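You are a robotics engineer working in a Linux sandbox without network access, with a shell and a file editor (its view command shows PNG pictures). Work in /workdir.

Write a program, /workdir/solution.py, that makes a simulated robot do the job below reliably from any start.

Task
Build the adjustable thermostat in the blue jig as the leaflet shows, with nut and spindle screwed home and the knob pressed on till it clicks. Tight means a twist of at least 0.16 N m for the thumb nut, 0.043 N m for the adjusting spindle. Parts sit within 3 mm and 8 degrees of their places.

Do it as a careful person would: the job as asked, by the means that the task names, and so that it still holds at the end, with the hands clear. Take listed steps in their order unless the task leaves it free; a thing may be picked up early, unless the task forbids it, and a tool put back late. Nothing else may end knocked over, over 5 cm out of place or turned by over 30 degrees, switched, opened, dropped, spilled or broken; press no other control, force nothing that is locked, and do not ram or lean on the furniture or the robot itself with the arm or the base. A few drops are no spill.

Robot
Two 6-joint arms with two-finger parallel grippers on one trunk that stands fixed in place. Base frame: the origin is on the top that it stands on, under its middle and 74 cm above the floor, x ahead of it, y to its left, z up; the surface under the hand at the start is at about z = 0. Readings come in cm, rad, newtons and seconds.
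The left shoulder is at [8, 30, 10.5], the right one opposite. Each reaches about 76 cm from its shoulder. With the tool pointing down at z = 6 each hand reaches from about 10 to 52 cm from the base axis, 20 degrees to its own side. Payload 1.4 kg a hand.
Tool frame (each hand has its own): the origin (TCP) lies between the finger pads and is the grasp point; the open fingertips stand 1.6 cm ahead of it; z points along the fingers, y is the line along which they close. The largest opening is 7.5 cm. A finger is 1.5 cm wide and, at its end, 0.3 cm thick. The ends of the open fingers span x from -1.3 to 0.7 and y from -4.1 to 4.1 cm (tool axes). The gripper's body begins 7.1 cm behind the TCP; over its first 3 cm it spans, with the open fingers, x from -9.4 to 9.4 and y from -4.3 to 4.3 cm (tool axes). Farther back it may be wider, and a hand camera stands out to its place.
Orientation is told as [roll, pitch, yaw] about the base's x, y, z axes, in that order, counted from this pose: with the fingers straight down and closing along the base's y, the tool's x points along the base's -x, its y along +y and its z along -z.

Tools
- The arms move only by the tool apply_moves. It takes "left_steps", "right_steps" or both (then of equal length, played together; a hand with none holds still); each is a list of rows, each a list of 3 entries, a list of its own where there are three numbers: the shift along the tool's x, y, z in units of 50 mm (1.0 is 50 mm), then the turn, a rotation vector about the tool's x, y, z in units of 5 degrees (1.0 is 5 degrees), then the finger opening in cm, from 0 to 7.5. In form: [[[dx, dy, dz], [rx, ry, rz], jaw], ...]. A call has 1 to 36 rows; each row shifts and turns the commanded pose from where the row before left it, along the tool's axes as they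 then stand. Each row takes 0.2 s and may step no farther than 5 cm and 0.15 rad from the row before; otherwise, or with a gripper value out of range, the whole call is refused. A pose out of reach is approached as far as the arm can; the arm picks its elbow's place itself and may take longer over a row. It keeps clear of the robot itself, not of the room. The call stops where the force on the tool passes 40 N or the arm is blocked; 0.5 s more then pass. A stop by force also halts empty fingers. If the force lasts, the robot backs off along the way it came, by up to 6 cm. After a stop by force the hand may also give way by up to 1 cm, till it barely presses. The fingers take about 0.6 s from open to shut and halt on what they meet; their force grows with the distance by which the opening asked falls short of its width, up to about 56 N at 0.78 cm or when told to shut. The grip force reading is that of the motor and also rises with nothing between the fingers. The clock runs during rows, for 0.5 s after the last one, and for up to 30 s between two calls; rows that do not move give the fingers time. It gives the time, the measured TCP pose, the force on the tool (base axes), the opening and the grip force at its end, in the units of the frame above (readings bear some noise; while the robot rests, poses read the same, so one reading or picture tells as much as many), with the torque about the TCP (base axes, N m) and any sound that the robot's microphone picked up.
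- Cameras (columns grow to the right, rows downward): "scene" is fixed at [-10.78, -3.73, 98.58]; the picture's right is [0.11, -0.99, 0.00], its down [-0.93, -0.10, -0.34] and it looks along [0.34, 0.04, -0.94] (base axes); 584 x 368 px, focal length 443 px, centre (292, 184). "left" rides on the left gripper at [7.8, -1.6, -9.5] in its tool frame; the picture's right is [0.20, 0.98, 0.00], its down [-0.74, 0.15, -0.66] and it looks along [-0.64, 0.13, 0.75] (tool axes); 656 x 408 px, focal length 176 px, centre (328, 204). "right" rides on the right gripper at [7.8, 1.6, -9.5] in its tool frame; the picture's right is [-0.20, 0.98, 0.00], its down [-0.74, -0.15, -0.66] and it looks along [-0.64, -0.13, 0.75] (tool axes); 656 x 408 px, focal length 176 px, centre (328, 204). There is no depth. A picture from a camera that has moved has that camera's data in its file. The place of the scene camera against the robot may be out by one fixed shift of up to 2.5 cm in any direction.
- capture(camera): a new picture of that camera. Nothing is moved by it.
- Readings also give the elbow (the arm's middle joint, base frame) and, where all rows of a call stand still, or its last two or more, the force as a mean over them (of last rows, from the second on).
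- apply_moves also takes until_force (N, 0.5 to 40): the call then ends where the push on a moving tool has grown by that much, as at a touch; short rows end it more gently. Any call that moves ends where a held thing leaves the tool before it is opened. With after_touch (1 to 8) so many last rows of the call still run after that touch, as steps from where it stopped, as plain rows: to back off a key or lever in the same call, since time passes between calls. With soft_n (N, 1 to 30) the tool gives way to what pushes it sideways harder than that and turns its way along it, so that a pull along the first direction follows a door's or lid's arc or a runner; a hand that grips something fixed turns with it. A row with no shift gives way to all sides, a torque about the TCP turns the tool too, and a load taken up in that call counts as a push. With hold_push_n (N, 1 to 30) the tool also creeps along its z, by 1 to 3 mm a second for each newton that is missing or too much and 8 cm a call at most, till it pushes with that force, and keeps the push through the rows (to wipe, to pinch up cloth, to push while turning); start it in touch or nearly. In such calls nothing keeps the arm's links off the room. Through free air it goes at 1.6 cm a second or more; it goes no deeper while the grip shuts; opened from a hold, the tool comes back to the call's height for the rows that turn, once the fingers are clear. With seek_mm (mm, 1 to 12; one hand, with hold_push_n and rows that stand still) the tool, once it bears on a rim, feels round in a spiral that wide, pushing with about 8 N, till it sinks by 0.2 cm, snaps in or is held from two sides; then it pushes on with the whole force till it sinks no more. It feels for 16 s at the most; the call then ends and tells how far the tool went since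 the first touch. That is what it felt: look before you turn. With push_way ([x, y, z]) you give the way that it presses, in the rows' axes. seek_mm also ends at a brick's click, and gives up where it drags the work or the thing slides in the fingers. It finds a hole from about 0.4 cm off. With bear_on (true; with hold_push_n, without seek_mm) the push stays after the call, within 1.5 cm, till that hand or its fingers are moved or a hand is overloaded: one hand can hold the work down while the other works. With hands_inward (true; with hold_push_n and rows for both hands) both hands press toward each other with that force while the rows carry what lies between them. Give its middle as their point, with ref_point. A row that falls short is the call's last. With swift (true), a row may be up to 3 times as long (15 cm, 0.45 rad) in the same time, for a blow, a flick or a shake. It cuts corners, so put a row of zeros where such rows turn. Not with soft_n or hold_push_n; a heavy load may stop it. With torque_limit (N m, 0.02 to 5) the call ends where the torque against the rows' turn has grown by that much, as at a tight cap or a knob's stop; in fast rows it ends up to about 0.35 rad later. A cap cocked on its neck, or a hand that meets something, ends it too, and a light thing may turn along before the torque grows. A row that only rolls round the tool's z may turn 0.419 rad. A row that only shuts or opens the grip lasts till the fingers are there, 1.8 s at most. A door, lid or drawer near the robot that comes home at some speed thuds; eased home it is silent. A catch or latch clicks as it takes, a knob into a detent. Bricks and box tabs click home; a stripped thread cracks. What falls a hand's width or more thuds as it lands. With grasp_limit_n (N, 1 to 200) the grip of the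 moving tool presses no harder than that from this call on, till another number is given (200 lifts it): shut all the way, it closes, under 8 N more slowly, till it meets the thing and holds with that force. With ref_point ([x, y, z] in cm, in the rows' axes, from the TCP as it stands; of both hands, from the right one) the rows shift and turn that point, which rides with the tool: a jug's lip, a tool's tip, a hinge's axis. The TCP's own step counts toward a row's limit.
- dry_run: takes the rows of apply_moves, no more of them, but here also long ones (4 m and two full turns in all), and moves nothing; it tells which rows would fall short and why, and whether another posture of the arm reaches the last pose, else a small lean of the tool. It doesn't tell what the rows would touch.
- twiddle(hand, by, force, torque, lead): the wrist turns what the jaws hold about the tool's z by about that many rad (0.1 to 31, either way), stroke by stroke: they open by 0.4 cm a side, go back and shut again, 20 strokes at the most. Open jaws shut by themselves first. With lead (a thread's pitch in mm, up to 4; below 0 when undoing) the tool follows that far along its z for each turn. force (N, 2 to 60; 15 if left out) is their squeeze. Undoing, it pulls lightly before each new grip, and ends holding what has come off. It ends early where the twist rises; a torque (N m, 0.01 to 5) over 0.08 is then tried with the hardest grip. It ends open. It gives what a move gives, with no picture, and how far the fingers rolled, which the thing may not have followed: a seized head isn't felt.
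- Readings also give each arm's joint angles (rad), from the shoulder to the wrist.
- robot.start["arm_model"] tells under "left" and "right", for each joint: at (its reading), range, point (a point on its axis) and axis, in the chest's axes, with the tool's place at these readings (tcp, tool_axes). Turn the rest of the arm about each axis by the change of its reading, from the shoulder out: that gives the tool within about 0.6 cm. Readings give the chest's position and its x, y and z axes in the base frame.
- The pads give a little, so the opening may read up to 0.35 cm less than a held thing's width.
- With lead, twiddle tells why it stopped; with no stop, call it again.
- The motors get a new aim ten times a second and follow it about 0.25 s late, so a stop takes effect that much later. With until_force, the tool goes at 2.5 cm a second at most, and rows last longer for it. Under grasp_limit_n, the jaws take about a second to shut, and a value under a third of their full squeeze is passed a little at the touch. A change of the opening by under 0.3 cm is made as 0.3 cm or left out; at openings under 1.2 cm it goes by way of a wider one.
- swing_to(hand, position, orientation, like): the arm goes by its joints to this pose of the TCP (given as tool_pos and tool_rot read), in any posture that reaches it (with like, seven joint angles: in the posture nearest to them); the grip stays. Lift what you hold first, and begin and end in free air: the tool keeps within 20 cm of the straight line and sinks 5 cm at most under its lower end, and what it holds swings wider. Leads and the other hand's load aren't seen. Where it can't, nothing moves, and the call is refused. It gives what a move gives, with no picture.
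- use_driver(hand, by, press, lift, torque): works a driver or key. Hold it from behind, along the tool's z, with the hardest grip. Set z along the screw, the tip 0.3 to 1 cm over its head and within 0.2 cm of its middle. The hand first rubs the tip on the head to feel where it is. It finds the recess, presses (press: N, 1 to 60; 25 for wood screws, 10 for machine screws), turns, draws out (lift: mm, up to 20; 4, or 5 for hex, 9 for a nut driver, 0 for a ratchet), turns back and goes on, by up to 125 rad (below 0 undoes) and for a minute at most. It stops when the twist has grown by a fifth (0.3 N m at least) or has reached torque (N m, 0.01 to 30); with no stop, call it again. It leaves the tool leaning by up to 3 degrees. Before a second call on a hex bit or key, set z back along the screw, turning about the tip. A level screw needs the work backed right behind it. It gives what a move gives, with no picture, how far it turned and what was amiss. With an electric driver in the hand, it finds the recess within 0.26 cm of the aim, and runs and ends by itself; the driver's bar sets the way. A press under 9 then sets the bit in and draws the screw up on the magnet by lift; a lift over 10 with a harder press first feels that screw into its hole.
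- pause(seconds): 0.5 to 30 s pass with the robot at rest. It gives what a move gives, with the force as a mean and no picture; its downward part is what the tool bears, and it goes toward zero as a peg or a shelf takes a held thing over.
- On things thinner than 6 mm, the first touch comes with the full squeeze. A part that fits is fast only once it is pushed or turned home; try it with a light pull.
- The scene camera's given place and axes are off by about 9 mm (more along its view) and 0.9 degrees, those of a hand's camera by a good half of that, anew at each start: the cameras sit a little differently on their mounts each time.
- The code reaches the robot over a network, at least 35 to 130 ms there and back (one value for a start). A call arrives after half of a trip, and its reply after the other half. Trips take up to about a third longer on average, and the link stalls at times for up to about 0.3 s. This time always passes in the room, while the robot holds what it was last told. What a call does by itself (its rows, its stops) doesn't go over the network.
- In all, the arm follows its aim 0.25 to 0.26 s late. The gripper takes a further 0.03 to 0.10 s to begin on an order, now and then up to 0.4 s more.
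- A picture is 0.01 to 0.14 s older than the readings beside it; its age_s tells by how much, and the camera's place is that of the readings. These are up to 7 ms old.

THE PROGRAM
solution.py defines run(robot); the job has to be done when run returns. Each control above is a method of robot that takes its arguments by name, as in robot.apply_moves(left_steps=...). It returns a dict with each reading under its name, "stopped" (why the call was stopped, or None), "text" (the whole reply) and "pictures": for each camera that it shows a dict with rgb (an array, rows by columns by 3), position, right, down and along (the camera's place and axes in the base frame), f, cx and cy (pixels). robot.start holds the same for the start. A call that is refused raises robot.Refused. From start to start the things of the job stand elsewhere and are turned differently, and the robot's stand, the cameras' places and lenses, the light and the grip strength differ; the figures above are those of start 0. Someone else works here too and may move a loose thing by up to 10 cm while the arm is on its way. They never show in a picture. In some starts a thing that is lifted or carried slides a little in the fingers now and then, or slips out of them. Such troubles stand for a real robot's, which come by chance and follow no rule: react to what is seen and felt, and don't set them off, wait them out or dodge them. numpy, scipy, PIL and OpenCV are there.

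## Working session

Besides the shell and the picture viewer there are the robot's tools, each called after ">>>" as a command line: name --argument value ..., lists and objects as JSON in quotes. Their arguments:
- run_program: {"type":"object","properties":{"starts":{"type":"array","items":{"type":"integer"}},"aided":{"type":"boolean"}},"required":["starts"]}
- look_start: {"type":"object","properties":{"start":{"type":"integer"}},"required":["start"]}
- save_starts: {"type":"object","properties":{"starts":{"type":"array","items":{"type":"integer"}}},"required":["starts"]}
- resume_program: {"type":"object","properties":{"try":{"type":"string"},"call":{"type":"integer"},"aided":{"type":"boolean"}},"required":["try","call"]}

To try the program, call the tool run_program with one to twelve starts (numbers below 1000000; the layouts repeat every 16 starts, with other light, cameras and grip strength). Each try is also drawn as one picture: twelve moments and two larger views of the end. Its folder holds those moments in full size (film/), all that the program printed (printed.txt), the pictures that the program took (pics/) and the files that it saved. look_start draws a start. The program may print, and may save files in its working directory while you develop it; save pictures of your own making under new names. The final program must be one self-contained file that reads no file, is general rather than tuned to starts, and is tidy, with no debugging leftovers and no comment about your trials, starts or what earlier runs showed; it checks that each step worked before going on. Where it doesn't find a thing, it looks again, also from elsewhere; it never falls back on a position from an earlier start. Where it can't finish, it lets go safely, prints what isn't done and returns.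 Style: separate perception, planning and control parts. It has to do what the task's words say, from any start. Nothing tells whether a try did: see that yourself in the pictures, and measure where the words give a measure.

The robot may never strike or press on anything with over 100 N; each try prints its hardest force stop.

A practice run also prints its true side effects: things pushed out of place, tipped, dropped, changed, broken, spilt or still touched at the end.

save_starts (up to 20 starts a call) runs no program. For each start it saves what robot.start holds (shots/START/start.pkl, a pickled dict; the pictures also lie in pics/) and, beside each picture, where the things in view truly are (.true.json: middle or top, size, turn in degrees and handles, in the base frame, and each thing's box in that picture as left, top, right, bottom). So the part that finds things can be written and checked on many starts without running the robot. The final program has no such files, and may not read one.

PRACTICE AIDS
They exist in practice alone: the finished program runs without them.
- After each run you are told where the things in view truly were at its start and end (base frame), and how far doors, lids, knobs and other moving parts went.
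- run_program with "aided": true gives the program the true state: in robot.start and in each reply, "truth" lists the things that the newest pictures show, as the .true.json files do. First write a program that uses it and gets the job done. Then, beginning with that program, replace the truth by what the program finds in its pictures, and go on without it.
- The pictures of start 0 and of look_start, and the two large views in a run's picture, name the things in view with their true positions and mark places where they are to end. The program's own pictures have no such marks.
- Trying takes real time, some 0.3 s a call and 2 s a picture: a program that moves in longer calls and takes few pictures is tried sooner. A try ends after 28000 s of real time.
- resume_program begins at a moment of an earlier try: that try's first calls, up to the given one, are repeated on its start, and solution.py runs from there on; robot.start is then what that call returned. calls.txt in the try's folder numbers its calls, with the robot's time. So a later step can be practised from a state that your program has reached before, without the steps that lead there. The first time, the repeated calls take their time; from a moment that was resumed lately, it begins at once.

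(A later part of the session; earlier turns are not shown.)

```bash
cd /workdir && cat src/c_fit.py
```

```text
from b_models import *
# =============================================================================
# Perception: what is known, and how well
# =============================================================================

def spread(shift, angle):
    """Covariance of a pose that is off by about so much along and about its axes."""
    return np.diag(np.r_[np.broadcast_to(shift, 3), np.broadcast_to(angle, 3)] ** 2)


class Frame:
    """A pose relative to a parent frame, and the solid that rides on it."""

    def __init__(self, local, parent=None, shape=None, name=""):
        self.local, self.parent, self.shape, self.name = np.array(local, float), parent, shape, name
        self.slots = None

    @property
    def world(self):
        return self.local if self.parent is None else self.parent.world @ self.local

    @property
    def place(self):
        return self.world[:3, 3]

    @property
    def middle(self):
        return carry(self.world, self.shape.middle)

    def chain(self):
        return [self] + (self.parent.chain() if self.parent else [])

    def put(self, world, parent=None):
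        self.parent, self.local = parent, world if parent is None else inverse(parent.world) @ world

    def nudge(self, twist):
        self.local = self.local @ pose(twist[:3], twist[3:])


class Numbers:
    """Unknown numbers that are estimated along with the frames."""

    def __init__(self, values):
        self.local, self.parent, self.slots = np.array(values, float), None, None

    def nudge(self, step):
        self.local = self.local + step


class Belief:
    """The joint Gaussian error of all frames and numbers (a Kalman filter)."""

    def __init__(self):
        self.members, self.covariance = [], np.zeros((0, 0))

    def reset(self, member, covariance, axes=None):
        """Forgets how the member was known; from now on it is as uncertain as given."""
        if member.slots is None:
            member.slots = len(self.covariance) + np.arange(len(covariance))
            self.covariance = np.pad(self.covariance, (0, len(covariance)))
            self.members.append(member)
        self.covariance[member.slots] = self.covariance[:, member.slots] = 0
        self.widen(member, covariance, axes)
        return member

    def widen(self, member, covariance, axes=None):
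        """Adds uncertainty, given in the member's own axes or in others."""
        if axes is not None:
            into = np.kron(np.eye(2), member.world[:3, :3].T @ axes)
            covariance = into @ covariance @ into.T
        self.covariance[np.ix_(member.slots, member.slots)] += covariance

    def mix(self, member, own_share, other, other_share):
        """The member's error becomes a linear blend of itself and another member's."""
        for matrix in (self.covariance, self.covariance.T):
            matrix[member.slots] = own_share * matrix[member.slots] + other_share @ matrix[other.slots]

    def of(self, member):
        return self.covariance[np.ix_(member.slots, member.slots)]

    def snapshot(self):
        return self.covariance.copy(), [(member.local, member.parent) for member in self.members]

    def restore(self, snapshot):
        self.covariance = np.pad(snapshot[0], (0, len(self.covariance) - len(snapshot[0])))
        for member, (local, parent) in zip(self.members, snapshot[1]):
            member.local, member.parent = local, parent


# =============================================================================
# Perception: pictures
# =============================================================================

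HUES = ((0.17, 0.29, 0.54), (0.20, 0.48, 0.32), (0.51, 0.39, 0.10), (0.60, 0.27, 0.13), (0.66, 0.18, 0.16),
        (0.34, 0.335, 0.325))
TINTS = ("blue", "green", "brass", "copper", "red", "light", "dark", "black", "pale")
TINT_OF = {**{name: number for number, name in enumerate(TINTS)}, "white": 5, "steel": 5, "zinc": 5}
LIGHT, DARK, BLACK, PALE = 5, 6, 7, 8


def tint_maps(rgb, even_out=False):
    """How much each pixel looks like each of the tints (0 to 255), with the table as the measure of grey.

    `even_out` discounts wide patches of glare and shade, for all tints but the pale one."""
    rgb = np.float32(rgb)
    few = rgb[::4, ::4].reshape(-1, 3)
    plain = few[(np.ptp(few, axis=1) < 0.3 * few.max(1)) & (few.max(1) > 40) & (few.max(1) < 175)]
    table = np.median(plain, axis=0) if len(plain) > 50 else np.full(3, 85.0)
    balanced = cv2.GaussianBlur(rgb, (0, 0), 0.6) * np.float32(table.mean() / table)
    total = balanced.sum(2, keepdims=True)
    hue = (balanced + 3) / (total + 9)
    hues = np.float32(HUES)
    likeness = (2 * hue @ hues.T - (hues ** 2).sum(1)) / 0.006
    likeness = np.exp(likeness - likeness.max(2, keepdims=True))
    likeness /= likeness.sum(2, keepdims=True)
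    brightness, grey = total / np.float32(table.sum()), likeness[..., 5:]
    pale = np.clip((brightness - 1.4) / 0.5, 0, 1)
    if even_out:
        levels = np.where((grey > 0.5) & (brightness > 0.45), np.minimum(brightness, 1.7), 1.0)[2::4, 2::4]
        levels = cv2.medianBlur(np.uint8(100 * levels), 25)
        brightness = brightness / cv2.resize(np.float32(levels) / 100, rgb.shape[1::-1])[..., None]
    light, black = np.clip((brightness - 1.25) / 0.5, 0, 1), np.clip((0.55 - brightness) / 0.25, 0, 1)
    maps = np.concatenate([likeness[..., :5], grey * light, grey * (1 - light - black), grey * black, pale], -1)
    return np.uint8(np.rint(255 * maps))


def camera_pose(picture):
    """Where the robot takes the picture's camera to be."""
    axes = np.transpose([picture["right"], picture["down"], picture["along"]])
    return pose(picture["position"], Rotation.from_matrix(axes).as_matrix())


class View:
    """A picture and the frame of its camera (x right, y down, z along the view)."""
    solids = ()      # the robot as it stood then, if it has moved on

    def __init__(self, picture, camera):
        self.camera, self.focal = camera, picture["f"]
        self.centre = np.array([picture["cx"], picture["cy"]]) - 0.5
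        self.rgb = picture["rgb"]
        self.size = np.array(self.rgb.shape[1::-1])

    def tints(self):
        return tint_maps(self.rgb)

    def ridges(self):
        """How much each pixel looks like an edge (0 to 1), for normals in eight directions."""
        smooth = cv2.GaussianBlur(np.float32(self.rgb), (0, 0), 0.7)
        x, y = (cv2.Sobel(smooth, -1, *order, scale=0.25) for order in ((1, 0), (0, 1)))
        slopes = np.stack([np.linalg.norm(x * np.cos(a) + y * np.sin(a), axis=2) for a in np.arange(8) * np.pi / 8], -1)
        steepest = cv2.dilate(slopes.max(2), np.ones((3, 3), np.uint8))[..., None]
        return np.minimum(slopes / 12, 1) * (slopes / (steepest + 1e-3)) ** 2

    def freeze(self, robot_solids):
        """Makes the view stay valid after the robot has moved on."""
        self.camera = Frame(self.camera.world)
        self.solids = [Frame(inverse(self.camera.world) @ solid.world, self.camera, solid.shape) for solid in robot_solids]
        return self

    def project(self, points):
        local = carry(inverse(self.camera.world), points)
        return self.centre + self.focal * local[..., :2] / np.maximum(local[..., 2:], 1e-3), local[..., 2]

    def rays(self, pixels):
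        flat = (np.asarray(pixels, float) - self.centre) / self.focal
        return unit(np.concatenate([flat, np.ones_like(flat[..., :1])], -1)) @ self.camera.world[:3, :3].T

    def onto_level(self, pixels, z):
        rays, eye = self.rays(pixels), self.camera.place
        return eye + rays * ((z - eye[2]) / np.minimum(rays[..., 2], -1e-3))[..., None]

    def holds(self, pixels, border=3):
        return ((pixels > border) & (pixels < self.size - 1 - border)).all(-1)

    def colours(self, pixels):
        """Interpolated colours along rows of pixels."""
        if not pixels.size:
            return np.zeros(pixels.shape[:2] + (3,), np.float32)
        return cv2.remap(np.float32(self.rgb), np.float32(pixels), None, cv2.INTER_LINEAR, borderMode=cv2.BORDER_REPLICATE)


def first_hits(bodies, eye, rays):
    """Distance to the first body along each unit ray, the body's number and the piece's."""
    nearest, body_hit, piece_hit = np.full(len(rays), np.inf), np.full(len(rays), -1), np.full(len(rays), -1)
    for number, body in enumerate(bodies):
        towards = body.middle - eye
        beyond = towards @ towards - (body.shape.radius + 0.1) ** 2
        near = np.flatnonzero(rays @ towards > (np.sqrt(beyond) if beyond > 0 else -np.inf))
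        if len(near):
            back = inverse(body.world)
            distance, piece = body.shape.cast(carry(back, eye), rays[near] @ back[:3, :3].T)
            closer = distance < nearest[near]
            hit = near[closer]
            nearest[hit], body_hit[hit], piece_hit[hit] = distance[closer], number, piece[closer]
    return nearest, body_hit, piece_hit


def paints_along(bodies, eye, rays):
    _, body, piece = first_hits(bodies, eye, rays)
    paints = [bodies[b].shape.pieces[p].paint if b >= 0 else "table" for b, p in zip(body, piece)]
    return np.array(paints, dtype="U8")


# =============================================================================
# Perception: fitting solid models to pictures
# =============================================================================

EDGE_TRUST = 0.15     # neighbouring edge samples share their errors, so each counts for less
FINE_REACH = 1.3      # pixels within which the last step of a fit looks for an edge
TINT_REACH = 3.5      # farther off than this, edges are told apart by their tints


class Contour:
    """The visible edge samples of some bodies in one view."""

    def __init__(self, view, bodies, others=(), spacing=1.5):
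        self.view, self.bodies = view, bodies
        eye = view.camera.place
        parts = [body.shape.contour(carry(inverse(body.world), eye)) for body in bodies]
        self.rows, self.outline = (np.concatenate([part[k] for part in parts]) for k in (0, 1))
        self.body = np.repeat(np.arange(len(bodies)), [len(part[0]) for part in parts])
        self.update()
        share = np.minimum(self.stretch * np.array([body.shape.step for body in bodies])[self.body] / spacing, 1)
        self._keep(view.holds(self.pixels) & (self.depth > 1.5) & (np.diff(np.floor(np.cumsum(share)), prepend=0) > 0))
        everything = [*bodies, *(body for body in others if body not in bodies), *view.solids]
        beside = view.rays(self.pixels + 0.3 * self.normals * self.outline[:, None])
        self._keep(first_hits(everything, eye, beside)[0] > np.linalg.norm(self.points - eye, axis=1) - 0.1)
        self._rate(everything)

    def _keep(self, chosen):
        self.rows, self.body, self.outline = self.rows[chosen], self.body[chosen], self.outline[chosen]
        self.update()

    def update(self):
        """Projects the samples with the present poses."""
        poses = np.array([body.world for body in self.bodies])[self.body]
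        turned = np.einsum("nij,nkj->nki", poses[:, :3, :3], self.rows.reshape(-1, 3, 3))
        self.points = turned[:, 0] + poses[:, :3, 3]
        self.pixels, self.depth = self.view.project(self.points)
        along = (self.view.project(self.points + 0.01 * turned[:, 1])[0] - self.pixels) * 100
        self.stretch = np.linalg.norm(along, axis=1)
        self.normals = unit(along[:, ::-1] * [1, -1])
        outward = self.view.project(self.points + 0.01 * turned[:, 2])[0] - self.pixels
        self.normals *= np.where((outward * self.normals).sum(1) < 0, -1, 1)[:, None]

    def _rate(self, everything):
        """Notes for each sample how near the next edge lies and which paints it parts."""
        view, eye = self.view, self.view.camera.place
        self.crowd = np.full(len(self.pixels), 9.0)
        if len(self.pixels):
            pairs = cKDTree(self.pixels).query_pairs(3.0, output_type="ndarray")
            for i, j in (pairs.T, pairs.T[::-1]):
                offset = self.pixels[j] - self.pixels[i]
                across = np.abs((offset * self.normals[i]).sum(1))
                near = (across > 0.5) & ((offset ** 2).sum(1) - across ** 2 < 1.2)
                np.minimum.at(self.crowd, i[near], across[near])
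        inner, outer = (paints_along(everything, eye, view.rays(self.pixels + side * self.normals))
                        for side in (-0.7, 0.7))
        self.clear = inner != outer
        self.inner, self.outer = (np.array([TINT_OF.get(paint, DARK) for paint in side], int) for side in (inner, outer))
        self.on_finger = np.array([body.shape in FINGERS for body in self.bodies])[self.body]
        self.usable = np.where(self.on_finger, self.clear, inner != "hand")

    def pixel_rates(self, frames):
        """Pixels that each sample moves along its normal for each unit of each frame's twist."""
        view = self.view
        flat = (self.pixels - view.centre) / view.focal
        pull = np.c_[self.normals, -(self.normals * flat).sum(1)] * (view.focal / self.depth)[:, None]
        pull = pull @ view.camera.world[:3, :3].T
        rates, chains = np.zeros((len(pull), 6 * len(frames))), [body.chain() for body in self.bodies]
        for k, frame in enumerate(frames):
            sign = (np.array([frame in chain for chain in chains], float) - (frame in view.camera.chain()))[self.body]
            moved, t = np.flatnonzero(sign), frame.world
            both = np.c_[pull[moved] @ t[:3, :3], np.cross(self.points[moved] - t[:3, 3], pull[moved]) @ t[:3, :3]]
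            rates[moved, 6 * k:6 * k + 6] = sign[moved, None] * both
        return rates

    def _line(self, chosen, steps):
        return self.pixels[chosen, None] + steps[None, :, None] * self.normals[chosen, None]

    def _sharp_edges(self, chosen, reach):
        """Offset along the normal to the likeliest change of colour, and its contrast."""
        steps = np.arange(-np.ceil(reach.max() * 2) - 3, np.ceil(reach.max() * 2) + 4) / 2
        line, sideways = self._line(chosen, steps), self.normals[chosen, None, ::-1] * [1, -1]
        profile = sum(self.view.colours(line + k * sideways) for k in (-0.7, 0, 0.7)) / 3
        slope = np.linalg.norm(profile[:, 4:] + profile[:, 3:-1] - profile[:, 1:-3] - profile[:, :-4], axis=2) / 2
        steps = steps[2:-2]
        peaks = (slope[:, 1:-1] >= slope[:, :-2]) & (slope[:, 1:-1] > slope[:, 2:])
        merit = peaks * np.sqrt(slope[:, 1:-1]) * np.exp(-0.5 * (steps[1:-1] / (0.7 * reach[:, None])) ** 2)
        best, each = merit.argmax(1) + 1, np.arange(len(slope))
        before, top, after = slope[each, best - 1], slope[each, best], slope[each, best + 1]
        between = np.clip(0.5 * (before - after) / np.minimum(before - 2 * top + after, -1e-6), -1, 1)
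        return steps[best] + 0.5 * between, top * (merit.max(1) > 0)

    def _tint_edges(self, chosen, reach):
        """Offset along the normal to the likeliest change from the inner tint to the outer one."""
        steps = np.arange(-int(reach.max()) - 3, int(reach.max()) + 4)
        x, y = np.clip(np.rint(self._line(chosen, steps)).astype(int), 0, self.view.size - 1).transpose(2, 0, 1)
        tints = self.view.tints

        def share_of(tint):
            tint = tint[chosen, None]
            shaded = (tint == DARK) & (self.inner[chosen, None] != BLACK)
            return tints[y, x, tint] / 255 + shaded * tints[y, x, BLACK] / 255
        falls, rises = (p[:, :-5] + p[:, 1:-4] - p[:, 4:-1] - p[:, 5:] for p in (share_of(self.inner), -share_of(self.outer)))
        change, steps = np.minimum(falls, rises + 0.5) / 2, steps[:-5] + 2.5
        best = (change * np.exp(-0.5 * (steps / (0.8 * reach[:, None])) ** 2)).argmax(1)
        top = np.maximum(change[np.arange(len(best)), best], 0)
        share = (np.abs(steps - steps[best, None]) < 3.5) * np.maximum(change - 0.5 * top[:, None], 0) + 1e-9
        return (share * steps).sum(1) / share.sum(1), 40 * top * (top > 0.3)

    def measure(self, reach):
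        """Looks for each sample's edge within so many pixels."""
        self.reach = reach = np.broadcast_to(reach, len(self.pixels))
        self.offsets, self.contrast = np.zeros((2, len(self.pixels)))
        near = (reach <= TINT_REACH) | self.on_finger
        for chosen, finder in ((near, self._sharp_edges), (~near & (self.inner != self.outer), self._tint_edges)):
            chosen = np.flatnonzero(chosen & self.usable)
            if len(chosen):
                self.offsets[chosen], self.contrast[chosen] = finder(chosen, reach[chosen])

    def weights(self, misses):
        variance = np.where(self.clear, 0.25, 0.6) ** 2 + 18 / np.maximum(self.contrast, 0.1) ** 2
        variance += np.where(self.crowd < 2.6, np.where(self.clear, 0.35, 1.5), 0) ** 2 + (0.2 * (self.reach - 1.2)) ** 2
        return EDGE_TRUST * (self.contrast > 0) / variance / (1 + (misses / (0.45 * self.reach)) ** 2) ** 2

    def _samples(self, bodies, faint):
        """Which samples belong to the bodies; `faint` takes in those between faces of the same paint."""
        return np.array([body in bodies for body in self.bodies])[self.body] & self.usable & (self.clear | faint)

    def support(self, body, poses):
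        """How many of the body's samples would lie on edges, were it at each of these poses."""
        own = np.flatnonzero(self._samples([body], True))
        stride = len(own) // 120 + 1
        own, view = own[::stride], self.view
        x, y = np.clip(np.rint(view.project(carry_all(poses, self.rows[own, :3]))[0]).astype(int), 0, view.size - 1).T
        ways = np.rint(np.arctan2(self.normals[own, 1], self.normals[own, 0]) * 8 / np.pi).astype(int) % 8
        return stride * view.ridges[y.T, x.T, ways].sum(1)

    def tally(self, bodies, faint=False):
        """How many of the bodies' samples lie on an edge, and how many there are."""
        own = self._samples(bodies, faint)
        return np.array([(own & (np.abs(self.offsets) < 0.8) & (self.contrast > 9)).sum(), own.sum()])


class Fit:
    """Moves the uncertain frames till the models' edges lie on those in the pictures.

    `sightings` are pairs (view, bodies); `others` only hide things.  With `only`, all
    other frames count as exact and the belief is left as it was."""

    def __init__(self, belief, sightings, others=(), only=None, widest=40.0):
        chains = [frame for view, bodies in sightings for body in (view.camera, *bodies) for frame in body.chain()]
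        self.frames = frames = only or [frame for frame in dict.fromkeys(chains) if frame.slots is not None]
        slots = np.concatenate([frame.slots for frame in frames])
        prior, starts = belief.covariance[np.ix_(slots, slots)], [frame.local for frame in frames]
        moved, cap, drift, fine_rounds = np.zeros(len(slots)), None, np.inf, 0
        while fine_rounds < 2:
            if drift > 1.0:
                self.contours, drift = [Contour(view, bodies, others) for view, bodies in sightings], 0.0
            rates = [contour.pixel_rates(frames) for contour in self.contours]
            reaches = [FINE_REACH + 2.5 * np.sqrt(np.maximum(((r @ prior) * r).sum(1), 0)) for r in rates]
            cap = min(widest, max(r.max(initial=0) for r in reaches)) if cap is None else 0.68 * cap
            cap = max(cap, FINE_REACH)
            fine_rounds += cap == FINE_REACH
            for contour, reach in zip(self.contours, reaches):
                contour.measure(np.minimum(reach, cap))
            step = np.zeros(len(slots))
            for _ in range(3):
                normal, right = np.zeros_like(prior), np.zeros(len(slots))
                for contour, r in zip(self.contours, rates):
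                    weighted = r.T * contour.weights(contour.offsets - r @ step)
                    normal, right = normal + weighted @ r, right + weighted @ contour.offsets
                gain = np.linalg.inv(np.eye(len(slots)) + normal @ prior)
                pull = gain @ (right + normal @ moved)
                step = prior @ pull - moved
            moved += step
            for k, (frame, start) in enumerate(zip(frames, starts)):
                frame.local = start
                frame.nudge(moved[6 * k:6 * k + 6])
            for contour in self.contours:
                contour.update()
            drift += max(np.abs(r @ step).max(initial=0) for r in rates)
        for contour in self.contours:
            contour.measure(1.5)
        self.moved = dict(zip(frames, moved.reshape(-1, 6)))
        if not only:
            links = belief.covariance[:, slots]
            for member in belief.members:
                if member not in frames:
                    member.nudge(links[member.slots] @ pull)
            shrunk = belief.covariance - links @ gain @ normal @ links.T
            belief.covariance = (shrunk + shrunk.T) / 2

    def seen(self, *bodies, faint=False):
        """How many edge samples of the bodies the pictures should show."""
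        return sum(contour.tally(bodies, faint)[1] for contour in self.contours)

    def match(self, *bodies, faint=False):
        """The share of those that they do show."""
        return sum(contour.tally(bodies, faint)[0] for contour in self.contours) / max(self.seen(*bodies, faint=faint), 1)

    def evidence(self, body):
        """What speaks for the body's pose, less what speaks against it."""
        return (2.25 * self.match(body, faint=True) - 1.25) * self.seen(body, faint=True)

    def rivals(self, body, pivot, doubt):
        """Distinct poses at which the body's edges find much support, within a doubt about a pivot."""
        random, held = np.random.default_rng(0), inverse(pivot) @ body.world

        def poses_of(twists):
            poses = np.tile(np.eye(4), (len(twists), 1, 1))
            poses[:, :3, 3], poses[:, :3, :3] = twists[:, :3], Rotation.from_rotvec(twists[:, 3:]).as_matrix()
            return pivot @ poses @ held
        twists = random.normal(size=(4000, 1, 6)) * doubt * random.choice([0.15, 0.5, 1.0], (4000, 1, 1))
        for keep, size in ((150, 1.0), (60, 0.6), (60, 0.0)):
            poses = poses_of(twists.reshape(-1, 6))
            support = sum(contour.support(body, poses) for contour in self.contours).reshape(twists.shape[:2])
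            best = np.argsort(-support.max(1))[:keep]
            steps = random.normal(size=(keep, 12, 6)) * np.minimum(doubt, np.repeat([0.05, 0.02], 3)) * size
            twists = twists[best, support.argmax(1)[best], None] + steps * (np.arange(12) > 0)[:, None]
        poses, found = poses_of(twists[:, 0]), []
        points = carry_all(poses, body.shape.edges[::10, :3])
        for k in range(len(poses)):
            if all(np.linalg.norm(points[k] - points[j], axis=1).max() > 0.12 for j in found):
                found.append(k)
        return poses[found[:4]]
```

```bash
cd /workdir && cat src/d_find.py src/e_kinematics.py
```

```text
from c_fit import *
# =============================================================================
# Perception: finding things on the table
# =============================================================================

CELL = 0.5
CELLS = np.stack(np.meshgrid(np.arange(-6, 70, CELL), np.arange(-76, 76, CELL), indexing="ij"), -1)
SQUARE_ON = -np.pi / 2       # the yaw of something that faces the robot
FAR_EDGE = 54.0              # nothing farther ahead can be picked up


def at_level(places, level):
    return np.concatenate([places, np.broadcast_to(level, places.shape[:-1])[..., None]], -1)


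def box_sum(layer, size):
    """For each cell, the sum over a box of this size around it."""
    cells = tuple(int(s / CELL) // 2 * 2 + 1 for s in size)
    return cv2.boxFilter(layer.astype(np.float32), -1, cells, normalize=False, borderType=cv2.BORDER_CONSTANT)


def distances_to(mask):
    return cv2.distanceTransform((~mask).astype(np.uint8), cv2.DIST_L2, 5) * CELL


def grown(mask, by):
    return distances_to(mask) <= by


def around(point, radius):
    return np.linalg.norm(CELLS - point[:2], axis=-1) < radius


def at_cells(layer, points):
    """What the layer holds in the cells that these points lie over."""
    cells = np.clip(np.rint((points[..., :2] - CELLS[0, 0]) / CELL).astype(int), 0, np.array(layer.shape) - 1)
    return layer[cells[..., 0], cells[..., 1]]


def footprint(things):
    """The cells that the things stand on."""
    points, mask = at_level(CELLS, 0.1).reshape(-1, 3), np.zeros(CELLS.shape[:2], bool)
    for thing in things:
        mask |= thing.shape.distance(carry(inverse(thing.world), points), 0.1).reshape(mask.shape) < 0.1
    return mask


class Still(View):
    """A frozen view, made ready for searching; `scenery` is what is known to stand on the table."""
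    COARSE = 4

    def __init__(self, view, scenery=()):
        self.__dict__.update(view.__dict__, tints=tint_maps(view.rgb, True))
        pixels = np.stack(np.meshgrid(*(np.arange(0, size, self.COARSE) + 1.5 for size in self.size)), -1)
        rays, kernel = self.rays(pixels.reshape(-1, 2)), np.ones((3, 3), np.uint8)
        robot, known = (np.minimum(first_hits(solids, self.camera.place, rays)[0], 1e3).reshape(pixels.shape[:2])
                        for solids in (self.solids, scenery))
        self.ranges = np.where(cv2.erode(robot, kernel) < 1e3, -1.0, cv2.dilate(known, kernel))
        backed = cv2.resize(np.uint8(self.ranges < 1e3), self.size, interpolation=cv2.INTER_NEAREST)
        self.tints[..., LIGHT] += self.tints[..., DARK] // 4 * 3 * backed      # on a fixture, any grey stands out
        self.tints[..., BLACK] = cv2.dilate(self.tints[..., BLACK], kernel)
        self.blot_out(())

    def blot_out(self, parts):
        """Hides the parts that have been told, so that they are not mistaken for others."""
        mask = np.zeros(self.size[::-1], np.uint8)
        for part in parts:
            pixels, depth = self.project(carry(part.world, part.shape.edges[::3, :3]))
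            if depth.min() > 1:
                cv2.fillConvexPoly(mask, cv2.convexHull(np.int32(np.rint(pixels))), 1)
        self.untold = cv2.dilate(mask, np.ones((3, 3), np.uint8)) == 0

    def sample(self, points, facing=UP):
        """The row and column of points on a surface, and the pixels per cm that each is seen with (0: hidden)."""
        pixels, depth = self.project(points)
        framed = self.holds(pixels) & (depth > 1)
        x, y = np.moveaxis(np.rint(pixels * framed[..., None]).astype(int), -1, 0)
        towards = self.camera.place - points
        distance, height = np.linalg.norm(towards, axis=-1), np.maximum((towards * facing).sum(-1), 0)
        seen = framed & (distance < self.ranges[y // self.COARSE, x // self.COARSE] + 0.5) & (height > 0.4 * distance)
        return (y, x), seen * np.minimum(self.focal * np.sqrt(height / np.maximum(depth, 1) ** 3), 1.3 * self.focal / distance)


def tints_at(stills, points, tints=slice(None), facing=UP):
    """The tints that the stills show at these points, the sharpest counting most, and where they show any."""
    total, weights = 0, 0
    for still in stills:
        pixel, sharpness = still.sample(points, facing)
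        weight = np.minimum(sharpness, 10.0) ** 3
        shown = still.tints[(*pixel, tints)]
        total, weights = total + (shown.T * (weight * still.untold[pixel]).T).T, weights + weight
    return (total.T / np.maximum(255 * weights.T, 1e-6)).T, weights > 0


def covered(stills, level):
    """How sure it is that something other than the table lies in each cell: every still that sees it says so."""
    bare, seen = np.zeros(CELLS.shape[:2]), np.zeros(CELLS.shape[:2], bool)
    for still in stills:
        pixel, sharpness = still.sample(at_level(CELLS, level))
        dark, black, pale = np.moveaxis(still.tints[pixel][..., DARK:] / 255, -1, 0)
        bare = np.maximum(bare, (sharpness > 2) * (dark + black) * (1 - pale))
        seen |= sharpness > 2
    return seen * (1 - bare), seen


def find_fixtures(stills):
    """Rough poses of the jig, the board and the rack: patches of their colour with bare table around."""
    tints, seen = tints_at(stills, at_level(CELLS, 1.2))
    found = {}
    for name, paint in (("jig", "blue"), ("board", "green"), ("rack", "green")):
        size = np.ptp(SHAPES[name].box, axis=0)[:2]
        colour, table = tints[..., TINT_OF[paint]], tints[..., DARK] + tints[..., BLACK]
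        inside = box_sum(colour, size) / (box_sum(seen, size) + 0.15 * size.prod() / CELL ** 2)
        border = box_sum(table, size + 5) - box_sum(table, size)
        score = inside * border / (box_sum(seen, size + 5) - box_sum(seen, size) + 20 / CELL ** 2)
        best = np.unravel_index(score.argmax(), score.shape)
        if score[best] > 0.2:
            found[name] = pose((*CELLS[best], 0), SQUARE_ON)
            tints[(np.abs(CELLS - CELLS[best]) < size[::-1] / 2 + 2).all(-1), TINT_OF[paint]] = 0
    return found


def find_leaflets(stills):
    """The standing leaflets: long straight borders, facing the robot, between the table and a pale sheet."""
    pale, count = np.zeros((2, *CELLS.shape[:2]))
    for still in stills:
        pixel, sharpness = still.sample(at_level(CELLS, 0.0))
        pale, count = pale + (sharpness > 2) * still.tints[(*pixel, PALE)] / 255, count + (sharpness > 2)
    pale, seen = pale / np.maximum(count, 1), count > 0
    width, leaflets = SHAPES["leaflet"].box[1, 0] * 2, []
    along, across = np.arange(-90, 90, CELL), np.arange(20, 80, CELL)

    def turned(layer, yaw):
        """The layer in the axes of a leaflet with this yaw: rows lead away from the robot."""
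        places = carry(pose(rotation=yaw), at_level(np.stack(np.meshgrid(along, across), -1), 0.0))
        return cv2.remap(layer.astype(np.float32), np.float32((places[..., :2] - CELLS[0, 0])[..., ::-1] / CELL), None,
                         cv2.INTER_LINEAR)
    while len(leaflets) < 3:
        best = (0.15,)
        for yaw in SQUARE_ON + np.radians(np.arange(-70, 71, 1.5)):
            sheet, table, known = (box_sum(turned(layer, yaw), (0, 2.5)) / 5 for layer in (pale, seen - pale, seen))
            border = np.roll(sheet, -3, 0) * np.roll(table, 3, 0)
            score = box_sum(1.3 * border - 0.3 * np.roll(known, -3, 0), (width - 1, 0)) * CELL / width
            row, column = np.unravel_index(score.argmax(), score.shape)
            best = max(best, (score[row, column], yaw, along[column], across[row]))
        if len(best) == 1:
            break
        leaflets.append(Frame(pose(rotation=best[1]) @ pose((*best[2:], 0)), None, SHAPES["leaflet"], "leaflet"))
        pale, seen = (layer * ~grown(footprint(leaflets), 3.0) for layer in (pale, seen))
    return leaflets


def find_strangers(stills, things):
    """The cells in which something stands that is none of the known things."""
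    tints = tints_at(stills, at_level(CELLS, 0.6))[0]
    filled = (tints[..., :LIGHT].sum(-1) > 0.4) | ((covered(stills, 0.4)[0] > 0.5) & (tints[..., LIGHT] > 0.4))
    filled &= ~grown(footprint(things), 1.3) & (CELLS[..., 0] < FAR_EDGE)
    return filled & (box_sum(filled, (2.0, 2.0)) * CELL ** 2 > 1.2)


# =============================================================================
# Perception: telling the parts
# =============================================================================

Guess = collections.namedtuple("Guess", "score where")
BY_SIZE = ("bracket", "bridge", "bimetal", "copper", "brass", "spindle", "spacer", "ring", "nut", "knob", "washer", "tube", "pin")
CLARITY = {"knob": 0.75, "nut": 0.88}      # the share of their edges that show at best
POSSIBLE, LIKELY, SURE = 0.6, 0.97, 1.12      # scores of guesses
LEVELS = {"jig": (2.19,), "board": (BOARD_TOP, PEG_SEAT), "rack": (RACK_FLOOR, RAIL_TOP)}


def attitudes_of(name):
    return ["lying"] if name == "spindle" else ["upright"]


class Stencil:
    """Points on a part at rest over the origin and around it, the way they face, and the part's tints."""
    INNER = 24

    def __init__(self, name, attitude):
        shape, step, random = SHAPES[name], 0.05, np.random.default_rng(0)
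        rest = pose(rotation=ATTITUDES[attitude])
        corners = carry(rest, np.vstack([shape.edges[:, :3], np.zeros(3)]))
        low, high = corners.min(0), corners.max(0)
        places = np.stack(np.meshgrid(*(np.arange(low[k] - 1, high[k] + 1, step) for k in (0, 1))), -1)
        eye = np.array([0, 0, 500.0])
        rays = unit(at_level(places, 0.0).reshape(-1, 3) - eye)
        distance, _, piece = first_hits([Frame(rest, None, shape)], eye, rays)
        solid = np.isfinite(distance).reshape(places.shape[:2])
        depth, gap = (cv2.distanceTransform(np.uint8(mask), cv2.DIST_L2, 5).ravel() * step for mask in (solid, ~solid))
        inner = np.r_[depth.argmax(), random.choice(np.flatnonzero(depth > min(0.1, 0.6 * depth.max())), self.INNER - 1)]
        outer = random.choice(np.flatnonzero((gap > 0.35) & (gap < 0.6)), 20)
        tops = eye + rays[inner] * distance[inner, None]
        origin = np.r_[tops[0, :2], low[2]]
        self.rest, self.probes = pose(-origin) @ rest, 1
        self.points = np.vstack([tops, at_level(places.reshape(-1, 2)[outer], np.median(tops[:, 2]))]) - origin
        self.facing = np.tile(UP, (len(self.points), 1))
        self.tints = np.array([TINT_OF.get(shape.pieces[k].paint, BLACK) for k in piece[np.r_[inner, 20 * [inner[0]]]]])
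        if name == "knob" and attitude != "lying":
            self._use_wall(shape.box[1, 0])

    def _use_wall(self, radius):
        """For a round part whose ends shine like the table."""
        count, inner = np.arange(len(self.points)), np.arange(len(self.points)) < self.INNER
        outward = np.c_[np.cos(2.4 * count), np.sin(2.4 * count), 0 * count]
        self.points = np.where(inner[:, None], radius * outward + np.outer(0.5 + count % 3 / 4, UP), (radius + 0.6) * outward)
        self.facing, self.probes = np.where(inner[:, None], outward, unit(outward + UP)), 5

    def contrast(self, stills, poses, stride=1):
        """How much more the part's tints show in it than around it, with the stencil at each of these poses."""
        points, facing = carry_all(poses, self.points[::stride]), self.facing[::stride] @ np.swapaxes(poses[:, :3, :3], 1, 2)
        shown, seen = tints_at(stills, points, self.tints[::stride], facing)
        inner, outer = (((shown * seen)[:, some].sum(1) + guess) / (seen[:, some].sum(1) + 1)
                        for some, guess in ((slice(self.INNER // stride), 0.2), (slice(self.INNER // stride, None), 0.2)))
        return inner - outer


stencil = functools.cache(Stencil)


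def resting_places(area, fixtures, fine):
    """Points of the area on the table and on the fixtures' ledges."""
    shifts = CELL * np.array([(0, 0), (0.5, 0), (0, 0.5), (0.5, 0.5)][:4 if fine else 1])
    layers = [(area & ~footprint(fixtures), 0.0)]
    for fixture in fixtures:
        for level in LEVELS[fixture.name]:
            ledge = footprint([fixture])
            if level == PEG_SEAT:
                pegs = carry(fixture.world, at_level(np.array(BOARD_PEGS), 0.0))[:, :2]
                ledge &= np.linalg.norm(CELLS[:, :, None] - pegs, axis=-1).min(-1) < 1.4
            layers.append((area & ledge, level))
    return np.vstack([at_level(CELLS[mask] + shift, level) for mask, level in layers for shift in shifts])


def likely_poses(stills, name, attitude, places, count=20):
    """The poses at which the part's tints show in it and not around it, best first."""
    pattern = stencil(name, attitude)
    probes = slice(pattern.probes)
    shown = tints_at(stills, places[:, None] + pattern.points[probes], pattern.tints[probes], pattern.facing[probes])[0].max(1)
    places = places[np.argsort(-shown)[:min((shown > 0.08).sum(), 2000 * pattern.probes)]]
    period = 2 * np.pi if attitude == "lying" else np.pi / 12 if name in ROUND else np.pi / 2 if name == "tube" else 2 * np.pi
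    yaws = np.arange(0, period - 0.01, np.pi / 12)
    place, yaw = np.indices((len(places), len(yaws))).reshape(2, -1)
    poses = np.array([pose(rotation=angle) for angle in yaws])[yaw]
    poses[:, :3, 3], yaws = places[place], yaws[yaw]
    for stride, keep in ((4, 1500), (1, 500)):
        contrast = pattern.contrast(stills, poses, stride)
        best = np.argsort(-contrast)[:min(keep, (contrast > 0.08).sum())]
        poses, yaws = poses[best], yaws[best]
    found = []
    while len(poses) and len(found) < count:
        found.append(poses[0] @ pattern.rest)
        apart = np.abs(poses[:, :3, 3] - poses[0, :3, 3]) > [0.8, 0.8, 0.1]
        distinct = apart.any(1) | (np.abs(wrap(yaws - yaws[0], period)) > 0.6)
        poses, yaws = poses[distinct], yaws[distinct]
    return found


def appraise(stills, name, attitude, where, others):
    """Fits a part near this pose to the stills that show it best; edges and tints make up the score."""
    belief, pattern = Belief(), stencil(name, attitude)
    on_rails = abs(carry(where, carry(inverse(pattern.rest), np.zeros(3)))[2] - RAIL_TOP) < 0.01
    part = belief.reset(Frame(where, None, SHAPES[name], name), spread(0.0, 0.0))
    belief.widen(part, spread((0.33, 0.33, 0.02 + 0.1 * on_rails), (0.005 + 0.08 * on_rails,) * 2 + (0.12,)), np.eye(3))
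    laid, inner = where @ inverse(pattern.rest), slice(pattern.INNER)
    sharpness = np.array([np.minimum(still.sample(carry(laid, pattern.points[inner]), pattern.facing[inner])[1], 12).mean()
                          for still in stills])
    views = [copy.copy(stills[k]) for k in np.argsort(-sharpness)[:4] if sharpness[k] > 0.55 * sharpness.max()]
    if not views:
        return Guess(0.0, where)
    for view in views:
        view.camera = belief.reset(Frame(view.camera.world), spread(0.05, 0.003))
    fit = Fit(belief, [(view, [part]) for view in views], others)
    edges = min(fit.match(part) / CLARITY.get(name, 1.0), 1.0) * fit.seen(part) / (fit.seen(part) + 4)
    return Guess(edges + 0.5 * min(pattern.contrast(stills, (part.world @ inverse(pattern.rest))[None])[0], 0.85), part.world)


def is_alike(name, first, second):
    """Whether the part looks the same at both poses."""
    twist = twist_between(first, second)
    turned = tilt_of(inverse(first) @ second) if name in (*ROUND, "tube") else np.linalg.norm(twist[3:])
    return np.linalg.norm(twist[:3]) < 0.6 and turned < 0.4


def guess_part(stills, name, attitudes, places, others):
    """The distinct poses that a part may have, best first."""
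    guesses = []
    for attitude in attitudes:
        for rank, where in enumerate(likely_poses(stills, name, attitude, places)):
            if rank > 5 and max(guess.score for guess in guesses) > SURE:
                break
            guesses.append(appraise(stills, name, attitude, where, others))
    guesses.sort(key=lambda guess: -guess.score)
    return [guess for k, guess in enumerate(guesses) if not any(is_alike(name, guess.where, g.where) for g in guesses[:k])]
from c_fit import *
# =============================================================================
# Control: an arm's kinematics
# =============================================================================

def turns_about(axis, angles):
    """Rotation matrices about one axis, for an array of angles."""
    cross = np.cross(np.eye(3), axis)
    angles = np.asarray(angles)[..., None, None]
    return np.eye(3) + np.sin(angles) * cross + (1 - np.cos(angles)) * (cross @ cross)


class Kinematics:
    """Base yaw, three parallel pitch joints, wrist bend and wrist roll; all methods take arrays."""
    JOINTS = [0, 1, 3, 4, 5, 6]

    def __init__(self, model, chest):
        self.at, self.range, points, axes = (np.array(model[key], float)[self.JOINTS]
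                                             for key in ("at", "range", "point", "axis"))
        self.points, self.axes = points + chest, unit(axes)
        self.tool = pose(np.add(model["tcp"], chest), Rotation.from_matrix(np.transpose(model["tool_axes"])).as_matrix())
        straight = self.at + np.arcsin(self.axes[5] @ self.axes[1]) * np.eye(6)[4]
        self.points, self.axes = self.joints(straight)
        self.tool, self.at = self.tool_pose(straight), straight
        self.wrist = self.points[5] + self.axes[5] * ((self.points[4] - self.points[5]) @ self.axes[5])
        self.outward = np.cross(self.axes[1], UP)
        self.flat = UP + 1j * self.outward      # turns points in the arm's plane into complex numbers
        self.limbs = np.diff(np.vstack([self.points[:4], self.wrist]) @ self.flat)

    def links(self, q):
        """How each link is displaced from the reference posture."""
        q = np.asarray(q, float)
        result, total = [], np.eye(4)
        for j in range(6):
            step = np.zeros(q.shape[:-1] + (4, 4))
            step[..., :3, :3] = turns_about(self.axes[j], q[..., j] - self.at[j])
            step[..., :3, 3], step[..., 3, 3] = self.points[j] - step[..., :3, :3] @ self.points[j], 1
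            total = total @ step
            result.append(total)
        return np.stack(result, -3)

    def tool_pose(self, q):
        return self.links(q)[..., 5, :, :] @ self.tool

    def joints(self, q):
        """A point on each joint's axis, and the axes."""
        links = self.links(q)
        turned = [np.einsum("...jab,jb->...ja", links[..., :3, :3], v) for v in (self.points, self.axes)]
        return turned[0] + links[..., :3, 3], turned[1]

    def jacobian(self, q, point):
        """Shift of a point on the tool, and its turn, for each joint's turn (base axes)."""
        points, axes = self.joints(q)
        return np.c_[np.cross(axes, point - points), axes].T

    def solve(self, poses):
        """Joint angles for tool poses; the elbow is straight for those out of reach."""
        displaced = poses @ inverse(self.tool)
        wrist = displaced[..., :3, :3] @ self.wrist + displaced[..., :3, 3] - self.points[0]
        yaw = np.arctan2(wrist @ np.cross(self.axes[0], self.outward), wrist @ self.outward)
        back = turns_about(self.axes[0], -yaw)
        basis = self.axes[[4, 1, 5]]
        m = basis @ back @ displaced[..., :3, :3] @ basis.T
        pitch = np.arctan2(m[..., 0, 2], m[..., 2, 2])
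        bend, roll = np.arcsin(np.clip(-m[..., 1, 2], -1, 1)), np.arctan2(m[..., 1, 0], m[..., 1, 1])
        shoulder, upper, lower, knuckle = self.limbs
        aim = (back @ wrist[..., None])[..., 0] @ self.flat - shoulder - np.exp(1j * pitch) * knuckle
        cosine = (np.abs(aim) ** 2 - abs(upper) ** 2 - abs(lower) ** 2) / (2 * abs(upper * lower))
        fold = np.arccos(np.clip(cosine, -1, 1)) - np.angle(lower / upper)
        lift = np.angle(aim / (upper + np.exp(1j * fold) * lower))
        return self.at + np.stack([yaw, lift, fold, pitch - lift - fold, bend, roll], -1)

    def margin(self, q):
        """How far postures stay from the joints' limits and from where the arm loses a freedom (negative: too near)."""
        limbs = np.exp(1j * np.cumsum((q - self.at)[..., 1:4], -1)) * self.limbs[1:]
        elbow = np.angle(limbs[..., 1] / limbs[..., 0])
        return np.min([(q - self.range[:, 0]).min(-1), (self.range[:, 1] - q).min(-1), 0.93 - np.abs(np.cos(elbow)),
                       np.sin(elbow), np.cos(q[..., 4] - self.at[4]) - 0.3, ((self.limbs[0] + limbs.sum(-1)).imag - 5) / 20], axis=0)
```

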